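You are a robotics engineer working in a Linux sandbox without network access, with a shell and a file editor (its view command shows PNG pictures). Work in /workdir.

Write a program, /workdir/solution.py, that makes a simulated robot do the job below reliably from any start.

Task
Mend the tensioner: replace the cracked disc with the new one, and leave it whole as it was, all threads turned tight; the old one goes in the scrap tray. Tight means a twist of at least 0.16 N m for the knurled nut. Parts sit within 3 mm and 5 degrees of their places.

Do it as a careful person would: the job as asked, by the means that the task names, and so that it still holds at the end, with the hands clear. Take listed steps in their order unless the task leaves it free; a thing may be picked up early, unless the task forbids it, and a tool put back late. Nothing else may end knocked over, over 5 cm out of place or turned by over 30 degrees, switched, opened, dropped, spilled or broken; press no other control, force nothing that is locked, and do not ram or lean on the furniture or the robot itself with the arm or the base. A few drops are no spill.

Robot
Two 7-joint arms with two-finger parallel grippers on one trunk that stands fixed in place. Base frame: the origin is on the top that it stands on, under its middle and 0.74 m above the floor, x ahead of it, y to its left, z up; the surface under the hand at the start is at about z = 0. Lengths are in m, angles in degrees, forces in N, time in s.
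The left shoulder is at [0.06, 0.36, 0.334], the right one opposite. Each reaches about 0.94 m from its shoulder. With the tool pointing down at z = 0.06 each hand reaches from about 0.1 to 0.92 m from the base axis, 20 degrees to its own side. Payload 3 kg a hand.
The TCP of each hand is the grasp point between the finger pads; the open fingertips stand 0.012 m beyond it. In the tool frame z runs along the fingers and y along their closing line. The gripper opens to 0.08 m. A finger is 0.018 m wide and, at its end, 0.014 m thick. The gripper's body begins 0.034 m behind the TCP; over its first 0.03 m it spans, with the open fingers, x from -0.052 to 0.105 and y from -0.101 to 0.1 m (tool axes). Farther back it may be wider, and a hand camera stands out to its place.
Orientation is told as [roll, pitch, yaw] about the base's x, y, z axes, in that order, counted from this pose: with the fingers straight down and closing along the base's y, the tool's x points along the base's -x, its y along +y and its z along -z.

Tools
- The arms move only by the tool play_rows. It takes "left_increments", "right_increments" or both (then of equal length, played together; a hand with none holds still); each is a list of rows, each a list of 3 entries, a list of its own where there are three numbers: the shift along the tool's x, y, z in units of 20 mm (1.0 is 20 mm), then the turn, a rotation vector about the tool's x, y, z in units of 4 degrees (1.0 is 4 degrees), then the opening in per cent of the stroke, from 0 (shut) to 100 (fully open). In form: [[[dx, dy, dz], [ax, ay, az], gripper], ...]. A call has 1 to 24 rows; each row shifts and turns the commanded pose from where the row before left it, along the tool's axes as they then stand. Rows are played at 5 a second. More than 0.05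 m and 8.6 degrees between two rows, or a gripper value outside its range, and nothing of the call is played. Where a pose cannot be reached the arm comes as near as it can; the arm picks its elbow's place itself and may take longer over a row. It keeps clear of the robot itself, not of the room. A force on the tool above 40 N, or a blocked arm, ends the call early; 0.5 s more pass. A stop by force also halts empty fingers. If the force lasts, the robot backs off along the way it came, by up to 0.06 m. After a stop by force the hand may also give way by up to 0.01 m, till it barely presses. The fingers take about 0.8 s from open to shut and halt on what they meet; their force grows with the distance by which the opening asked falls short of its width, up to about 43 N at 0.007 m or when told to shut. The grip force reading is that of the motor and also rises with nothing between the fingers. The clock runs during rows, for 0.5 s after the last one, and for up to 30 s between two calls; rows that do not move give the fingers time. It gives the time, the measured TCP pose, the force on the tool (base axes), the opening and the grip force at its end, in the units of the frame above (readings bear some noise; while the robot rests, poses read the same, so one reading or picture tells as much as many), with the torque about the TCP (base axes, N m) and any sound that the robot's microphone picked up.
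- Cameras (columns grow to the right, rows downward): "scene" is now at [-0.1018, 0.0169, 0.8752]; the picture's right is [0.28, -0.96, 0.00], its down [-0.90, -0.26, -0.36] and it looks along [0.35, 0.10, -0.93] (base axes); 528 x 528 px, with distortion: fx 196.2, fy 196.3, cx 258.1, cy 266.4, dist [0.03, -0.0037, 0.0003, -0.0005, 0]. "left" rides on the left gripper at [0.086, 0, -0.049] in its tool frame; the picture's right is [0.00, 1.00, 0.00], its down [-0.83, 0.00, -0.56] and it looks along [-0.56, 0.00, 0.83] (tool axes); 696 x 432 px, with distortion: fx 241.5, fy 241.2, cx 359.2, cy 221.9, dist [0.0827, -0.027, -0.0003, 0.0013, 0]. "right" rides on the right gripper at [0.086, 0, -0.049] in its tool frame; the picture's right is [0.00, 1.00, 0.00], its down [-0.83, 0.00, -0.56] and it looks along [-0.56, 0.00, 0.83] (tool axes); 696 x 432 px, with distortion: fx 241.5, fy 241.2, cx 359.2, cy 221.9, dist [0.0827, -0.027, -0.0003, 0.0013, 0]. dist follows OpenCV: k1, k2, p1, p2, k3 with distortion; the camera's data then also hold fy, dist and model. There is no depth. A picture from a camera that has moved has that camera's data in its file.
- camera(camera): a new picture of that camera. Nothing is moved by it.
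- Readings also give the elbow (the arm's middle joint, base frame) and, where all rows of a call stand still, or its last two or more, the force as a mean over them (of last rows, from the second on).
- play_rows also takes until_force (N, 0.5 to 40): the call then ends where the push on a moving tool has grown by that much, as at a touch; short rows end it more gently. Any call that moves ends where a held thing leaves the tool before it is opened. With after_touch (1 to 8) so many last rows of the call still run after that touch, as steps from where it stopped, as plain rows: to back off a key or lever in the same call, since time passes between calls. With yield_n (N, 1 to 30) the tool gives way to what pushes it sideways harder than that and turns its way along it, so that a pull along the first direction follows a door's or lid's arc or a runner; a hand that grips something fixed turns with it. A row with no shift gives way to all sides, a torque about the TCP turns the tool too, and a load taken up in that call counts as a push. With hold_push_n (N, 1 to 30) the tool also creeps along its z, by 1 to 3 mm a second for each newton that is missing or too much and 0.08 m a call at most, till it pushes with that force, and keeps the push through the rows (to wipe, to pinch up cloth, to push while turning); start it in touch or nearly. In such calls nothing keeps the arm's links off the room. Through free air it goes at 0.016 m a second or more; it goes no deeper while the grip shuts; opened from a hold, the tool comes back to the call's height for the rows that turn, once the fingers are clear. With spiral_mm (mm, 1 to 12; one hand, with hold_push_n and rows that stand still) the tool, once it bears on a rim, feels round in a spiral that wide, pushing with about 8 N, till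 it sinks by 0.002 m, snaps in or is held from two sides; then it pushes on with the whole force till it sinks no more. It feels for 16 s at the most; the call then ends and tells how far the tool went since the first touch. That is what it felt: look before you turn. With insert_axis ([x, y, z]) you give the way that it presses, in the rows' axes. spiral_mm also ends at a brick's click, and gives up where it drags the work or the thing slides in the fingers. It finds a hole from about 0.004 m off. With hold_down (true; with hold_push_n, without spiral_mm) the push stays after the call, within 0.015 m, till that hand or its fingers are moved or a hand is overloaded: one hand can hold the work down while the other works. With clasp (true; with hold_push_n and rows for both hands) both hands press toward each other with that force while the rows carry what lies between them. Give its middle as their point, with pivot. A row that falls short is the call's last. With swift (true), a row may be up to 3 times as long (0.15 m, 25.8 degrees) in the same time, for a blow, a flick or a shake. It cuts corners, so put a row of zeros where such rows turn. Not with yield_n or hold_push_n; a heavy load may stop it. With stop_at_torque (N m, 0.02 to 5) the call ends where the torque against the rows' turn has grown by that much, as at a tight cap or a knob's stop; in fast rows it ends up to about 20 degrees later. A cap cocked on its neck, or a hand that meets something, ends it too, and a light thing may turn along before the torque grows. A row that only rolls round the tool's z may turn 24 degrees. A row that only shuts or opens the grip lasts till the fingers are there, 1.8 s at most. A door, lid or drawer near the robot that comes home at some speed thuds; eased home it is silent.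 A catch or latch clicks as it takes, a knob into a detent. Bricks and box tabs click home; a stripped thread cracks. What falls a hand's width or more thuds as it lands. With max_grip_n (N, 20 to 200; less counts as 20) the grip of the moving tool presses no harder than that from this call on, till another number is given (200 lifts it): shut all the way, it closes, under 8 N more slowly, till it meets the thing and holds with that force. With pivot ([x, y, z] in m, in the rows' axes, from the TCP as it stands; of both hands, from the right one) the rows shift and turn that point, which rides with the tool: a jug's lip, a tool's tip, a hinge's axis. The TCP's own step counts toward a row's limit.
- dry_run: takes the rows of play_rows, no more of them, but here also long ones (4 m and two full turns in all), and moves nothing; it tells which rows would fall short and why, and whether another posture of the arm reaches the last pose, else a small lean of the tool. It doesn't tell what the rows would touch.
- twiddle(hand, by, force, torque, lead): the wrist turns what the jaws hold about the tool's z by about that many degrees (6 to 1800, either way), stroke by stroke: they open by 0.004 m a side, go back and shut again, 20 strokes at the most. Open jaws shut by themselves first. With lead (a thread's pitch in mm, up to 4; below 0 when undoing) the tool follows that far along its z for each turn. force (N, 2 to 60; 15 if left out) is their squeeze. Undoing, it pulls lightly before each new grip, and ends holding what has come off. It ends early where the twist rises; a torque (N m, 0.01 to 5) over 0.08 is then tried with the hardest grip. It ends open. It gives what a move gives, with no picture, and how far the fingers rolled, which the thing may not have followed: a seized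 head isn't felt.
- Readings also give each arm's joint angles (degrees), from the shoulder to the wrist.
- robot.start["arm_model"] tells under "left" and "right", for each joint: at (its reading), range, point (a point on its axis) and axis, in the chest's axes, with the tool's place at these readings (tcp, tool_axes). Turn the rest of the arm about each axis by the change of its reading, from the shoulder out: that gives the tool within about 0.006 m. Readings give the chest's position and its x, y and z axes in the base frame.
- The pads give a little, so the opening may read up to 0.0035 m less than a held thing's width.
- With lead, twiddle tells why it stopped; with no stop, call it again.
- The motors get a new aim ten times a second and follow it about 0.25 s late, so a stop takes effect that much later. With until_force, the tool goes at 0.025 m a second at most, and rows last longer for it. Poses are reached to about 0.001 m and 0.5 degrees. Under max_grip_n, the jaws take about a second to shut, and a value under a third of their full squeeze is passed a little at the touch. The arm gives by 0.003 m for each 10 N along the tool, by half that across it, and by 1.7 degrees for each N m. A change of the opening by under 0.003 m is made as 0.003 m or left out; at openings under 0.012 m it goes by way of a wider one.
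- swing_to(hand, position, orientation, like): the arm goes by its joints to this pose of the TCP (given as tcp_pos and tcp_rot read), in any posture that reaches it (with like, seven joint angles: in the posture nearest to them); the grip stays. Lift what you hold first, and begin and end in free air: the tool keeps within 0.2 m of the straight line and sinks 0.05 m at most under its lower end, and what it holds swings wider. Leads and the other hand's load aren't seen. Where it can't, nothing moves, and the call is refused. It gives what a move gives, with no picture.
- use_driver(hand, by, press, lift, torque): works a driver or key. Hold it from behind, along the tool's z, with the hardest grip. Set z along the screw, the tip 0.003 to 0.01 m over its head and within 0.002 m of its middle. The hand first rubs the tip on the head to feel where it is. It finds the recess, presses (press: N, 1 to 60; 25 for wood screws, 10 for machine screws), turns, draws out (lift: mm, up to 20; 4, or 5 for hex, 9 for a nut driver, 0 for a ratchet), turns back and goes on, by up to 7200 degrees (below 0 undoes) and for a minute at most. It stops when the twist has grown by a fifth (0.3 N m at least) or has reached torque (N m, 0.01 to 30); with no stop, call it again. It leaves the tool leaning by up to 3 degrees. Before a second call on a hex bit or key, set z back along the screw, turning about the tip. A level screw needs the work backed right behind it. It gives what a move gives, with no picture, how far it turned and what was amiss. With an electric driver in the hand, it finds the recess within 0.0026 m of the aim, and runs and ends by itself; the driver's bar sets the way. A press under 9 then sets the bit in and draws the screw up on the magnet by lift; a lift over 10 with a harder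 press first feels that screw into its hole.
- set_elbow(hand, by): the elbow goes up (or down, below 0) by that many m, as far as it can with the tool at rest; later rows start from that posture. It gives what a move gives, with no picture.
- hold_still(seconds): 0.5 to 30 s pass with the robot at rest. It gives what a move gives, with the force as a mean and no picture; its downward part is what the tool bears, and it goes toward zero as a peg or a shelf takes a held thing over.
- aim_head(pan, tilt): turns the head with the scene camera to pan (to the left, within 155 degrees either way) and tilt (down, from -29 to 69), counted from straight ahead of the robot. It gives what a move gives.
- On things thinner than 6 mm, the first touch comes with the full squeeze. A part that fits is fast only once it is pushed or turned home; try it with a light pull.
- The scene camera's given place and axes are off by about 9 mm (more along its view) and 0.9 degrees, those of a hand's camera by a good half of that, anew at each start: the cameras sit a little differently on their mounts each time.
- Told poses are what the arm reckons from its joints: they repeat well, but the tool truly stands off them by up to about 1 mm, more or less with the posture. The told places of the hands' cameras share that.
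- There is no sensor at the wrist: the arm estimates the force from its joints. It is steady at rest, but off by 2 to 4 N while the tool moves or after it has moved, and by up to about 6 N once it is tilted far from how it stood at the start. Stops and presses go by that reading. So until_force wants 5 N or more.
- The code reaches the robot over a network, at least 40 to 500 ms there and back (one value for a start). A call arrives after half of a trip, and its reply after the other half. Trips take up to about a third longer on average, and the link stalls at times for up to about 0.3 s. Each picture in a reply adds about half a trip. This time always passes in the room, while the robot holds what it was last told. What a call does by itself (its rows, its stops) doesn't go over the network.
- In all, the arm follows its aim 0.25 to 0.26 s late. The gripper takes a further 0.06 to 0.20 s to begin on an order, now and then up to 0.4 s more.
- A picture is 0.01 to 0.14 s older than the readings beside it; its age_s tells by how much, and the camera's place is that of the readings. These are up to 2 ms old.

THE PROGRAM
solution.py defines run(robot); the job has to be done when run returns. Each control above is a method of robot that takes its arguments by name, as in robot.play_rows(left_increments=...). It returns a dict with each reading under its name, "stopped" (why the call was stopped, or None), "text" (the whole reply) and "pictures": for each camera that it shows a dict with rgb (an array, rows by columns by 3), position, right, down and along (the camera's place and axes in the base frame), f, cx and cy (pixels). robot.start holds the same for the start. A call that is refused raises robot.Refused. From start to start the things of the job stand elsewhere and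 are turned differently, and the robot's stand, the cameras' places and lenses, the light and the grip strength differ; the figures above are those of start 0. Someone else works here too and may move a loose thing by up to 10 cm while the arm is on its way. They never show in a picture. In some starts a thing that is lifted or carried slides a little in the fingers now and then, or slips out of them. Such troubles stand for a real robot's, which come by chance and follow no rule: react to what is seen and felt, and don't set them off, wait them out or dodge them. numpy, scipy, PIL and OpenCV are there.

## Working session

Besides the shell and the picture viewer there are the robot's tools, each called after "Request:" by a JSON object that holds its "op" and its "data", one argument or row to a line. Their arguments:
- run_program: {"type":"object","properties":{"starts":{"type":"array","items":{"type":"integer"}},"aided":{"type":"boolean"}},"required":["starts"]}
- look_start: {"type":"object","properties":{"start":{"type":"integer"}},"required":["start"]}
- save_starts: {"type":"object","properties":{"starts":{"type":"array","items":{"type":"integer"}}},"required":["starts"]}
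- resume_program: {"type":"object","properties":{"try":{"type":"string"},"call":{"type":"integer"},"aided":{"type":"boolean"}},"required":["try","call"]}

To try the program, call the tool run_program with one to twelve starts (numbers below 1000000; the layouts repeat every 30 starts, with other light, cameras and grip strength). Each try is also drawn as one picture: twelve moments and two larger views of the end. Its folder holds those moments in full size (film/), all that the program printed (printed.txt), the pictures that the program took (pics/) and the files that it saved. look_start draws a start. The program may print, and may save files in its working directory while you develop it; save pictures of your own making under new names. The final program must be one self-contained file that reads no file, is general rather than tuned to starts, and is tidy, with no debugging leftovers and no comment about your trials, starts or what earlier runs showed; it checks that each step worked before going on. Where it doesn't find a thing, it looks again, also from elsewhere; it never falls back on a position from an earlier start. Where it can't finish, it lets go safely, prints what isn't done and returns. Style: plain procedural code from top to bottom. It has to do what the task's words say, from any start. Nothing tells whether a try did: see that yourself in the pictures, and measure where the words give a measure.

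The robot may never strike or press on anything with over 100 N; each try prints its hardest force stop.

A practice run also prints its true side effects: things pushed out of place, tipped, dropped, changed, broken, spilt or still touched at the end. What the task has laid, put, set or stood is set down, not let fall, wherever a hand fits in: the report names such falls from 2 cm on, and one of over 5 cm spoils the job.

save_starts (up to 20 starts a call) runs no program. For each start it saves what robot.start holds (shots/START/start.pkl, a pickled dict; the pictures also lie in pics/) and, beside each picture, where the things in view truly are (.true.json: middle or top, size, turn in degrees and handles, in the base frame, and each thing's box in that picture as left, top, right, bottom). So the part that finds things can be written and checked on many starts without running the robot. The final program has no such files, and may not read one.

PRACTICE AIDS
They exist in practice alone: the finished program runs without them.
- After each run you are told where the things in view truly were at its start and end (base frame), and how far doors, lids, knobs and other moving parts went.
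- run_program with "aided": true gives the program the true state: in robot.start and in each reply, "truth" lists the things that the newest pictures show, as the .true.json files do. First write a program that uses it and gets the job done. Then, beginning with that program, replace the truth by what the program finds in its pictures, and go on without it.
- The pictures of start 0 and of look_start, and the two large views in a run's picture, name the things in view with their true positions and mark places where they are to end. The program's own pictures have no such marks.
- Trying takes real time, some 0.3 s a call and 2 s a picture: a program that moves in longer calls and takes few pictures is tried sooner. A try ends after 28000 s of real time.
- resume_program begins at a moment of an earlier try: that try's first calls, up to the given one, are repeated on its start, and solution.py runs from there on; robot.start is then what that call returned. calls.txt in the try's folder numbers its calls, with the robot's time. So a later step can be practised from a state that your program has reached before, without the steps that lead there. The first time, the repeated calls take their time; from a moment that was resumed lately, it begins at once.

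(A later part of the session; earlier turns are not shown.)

View /workdir/m3a.png

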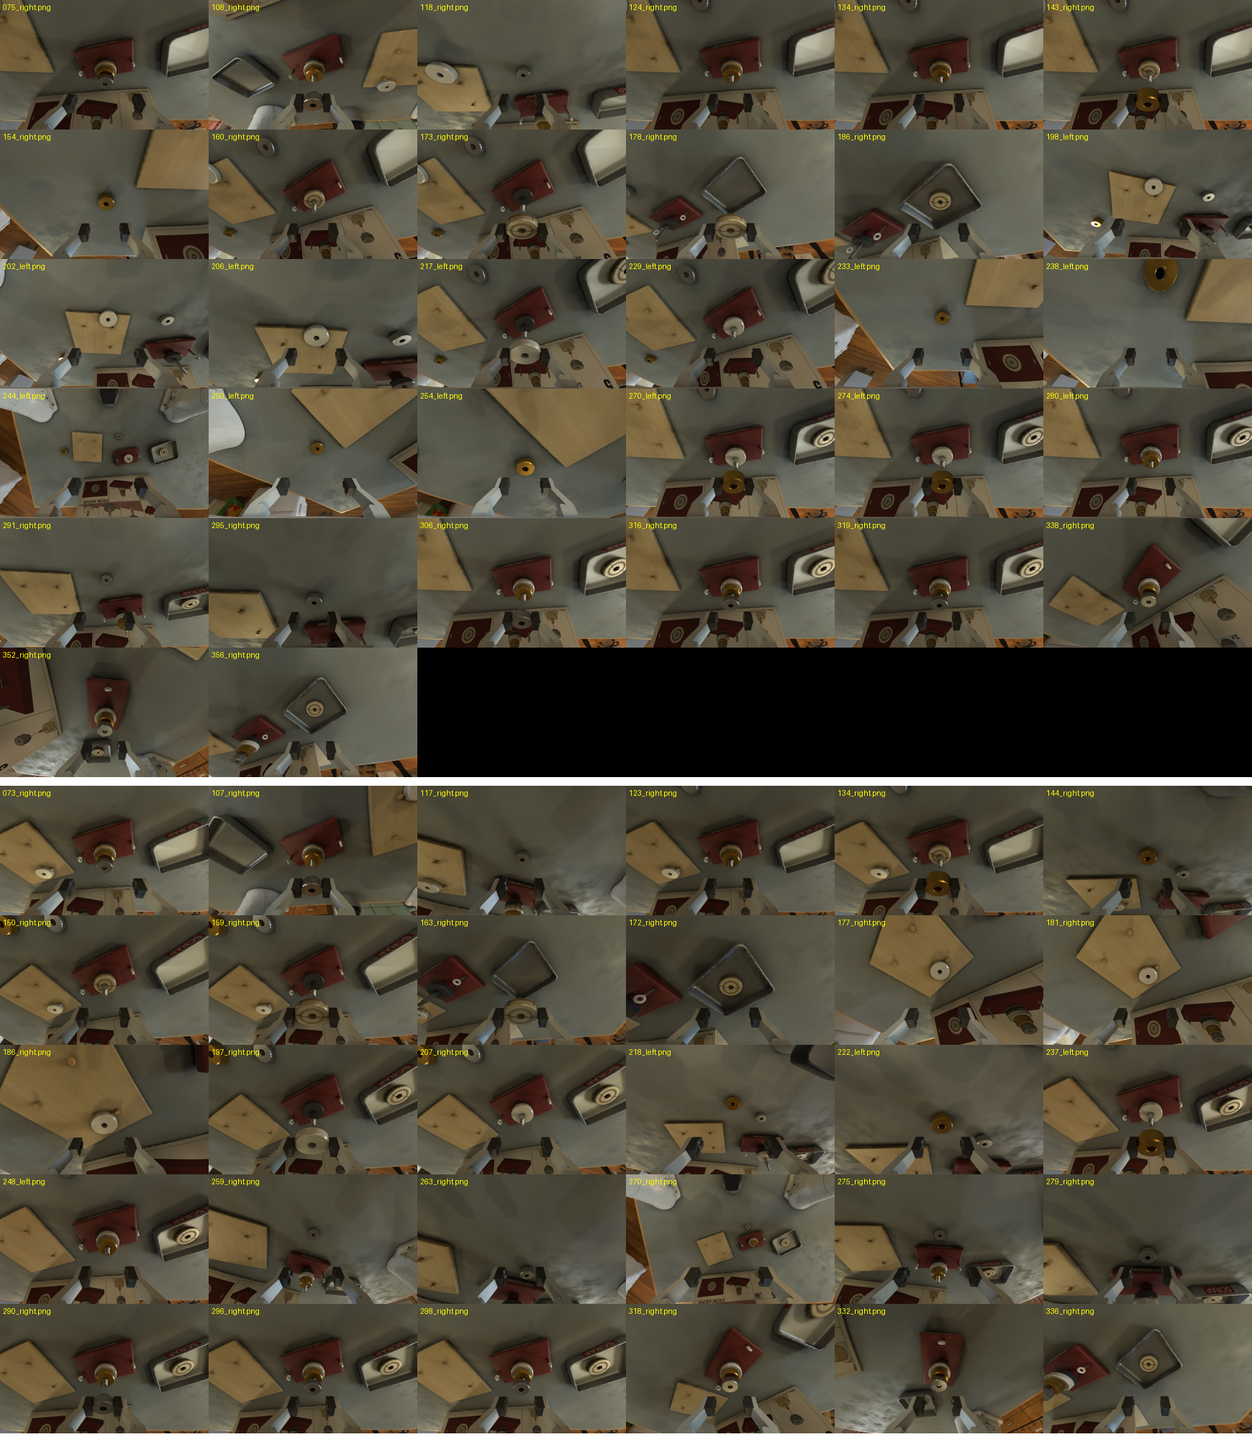

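View /workdir/m3b.png

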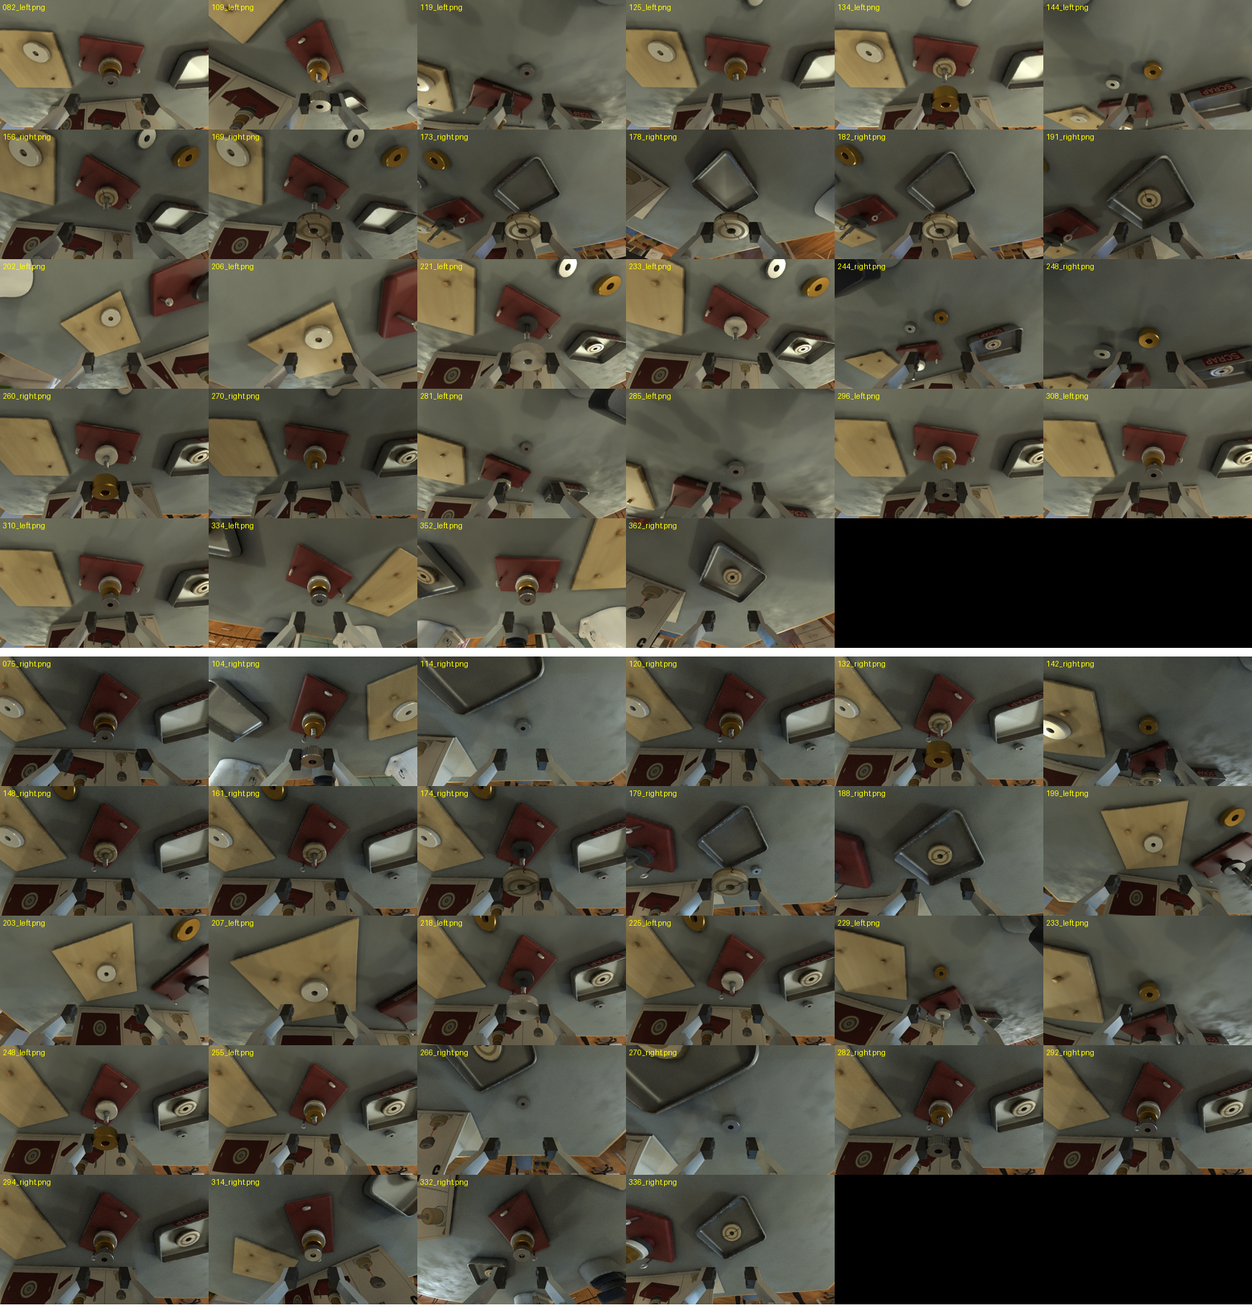

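```bash
cd /workdir && md5sum solution.py old/solution_v7.py runs/052_start125/solution.py && grep -n -E 'DEBUG|pickle|truth|[^_]open\(' solution.py; cat runs/018_start31/printed.txt | tail -3 | cut -c1-250
```

```text
2cda818bf491bf3a6b78f2d23915b098  solution.py
2cda818bf491bf3a6b78f2d23915b098  old/solution_v7.py
2cda818bf491bf3a6b78f2d23915b098  runs/052_start125/solution.py
Stopped: could not take hold of the nut. Not done: fit the nut; turn the nut tight; check the scrap tray. real 1418 s
```

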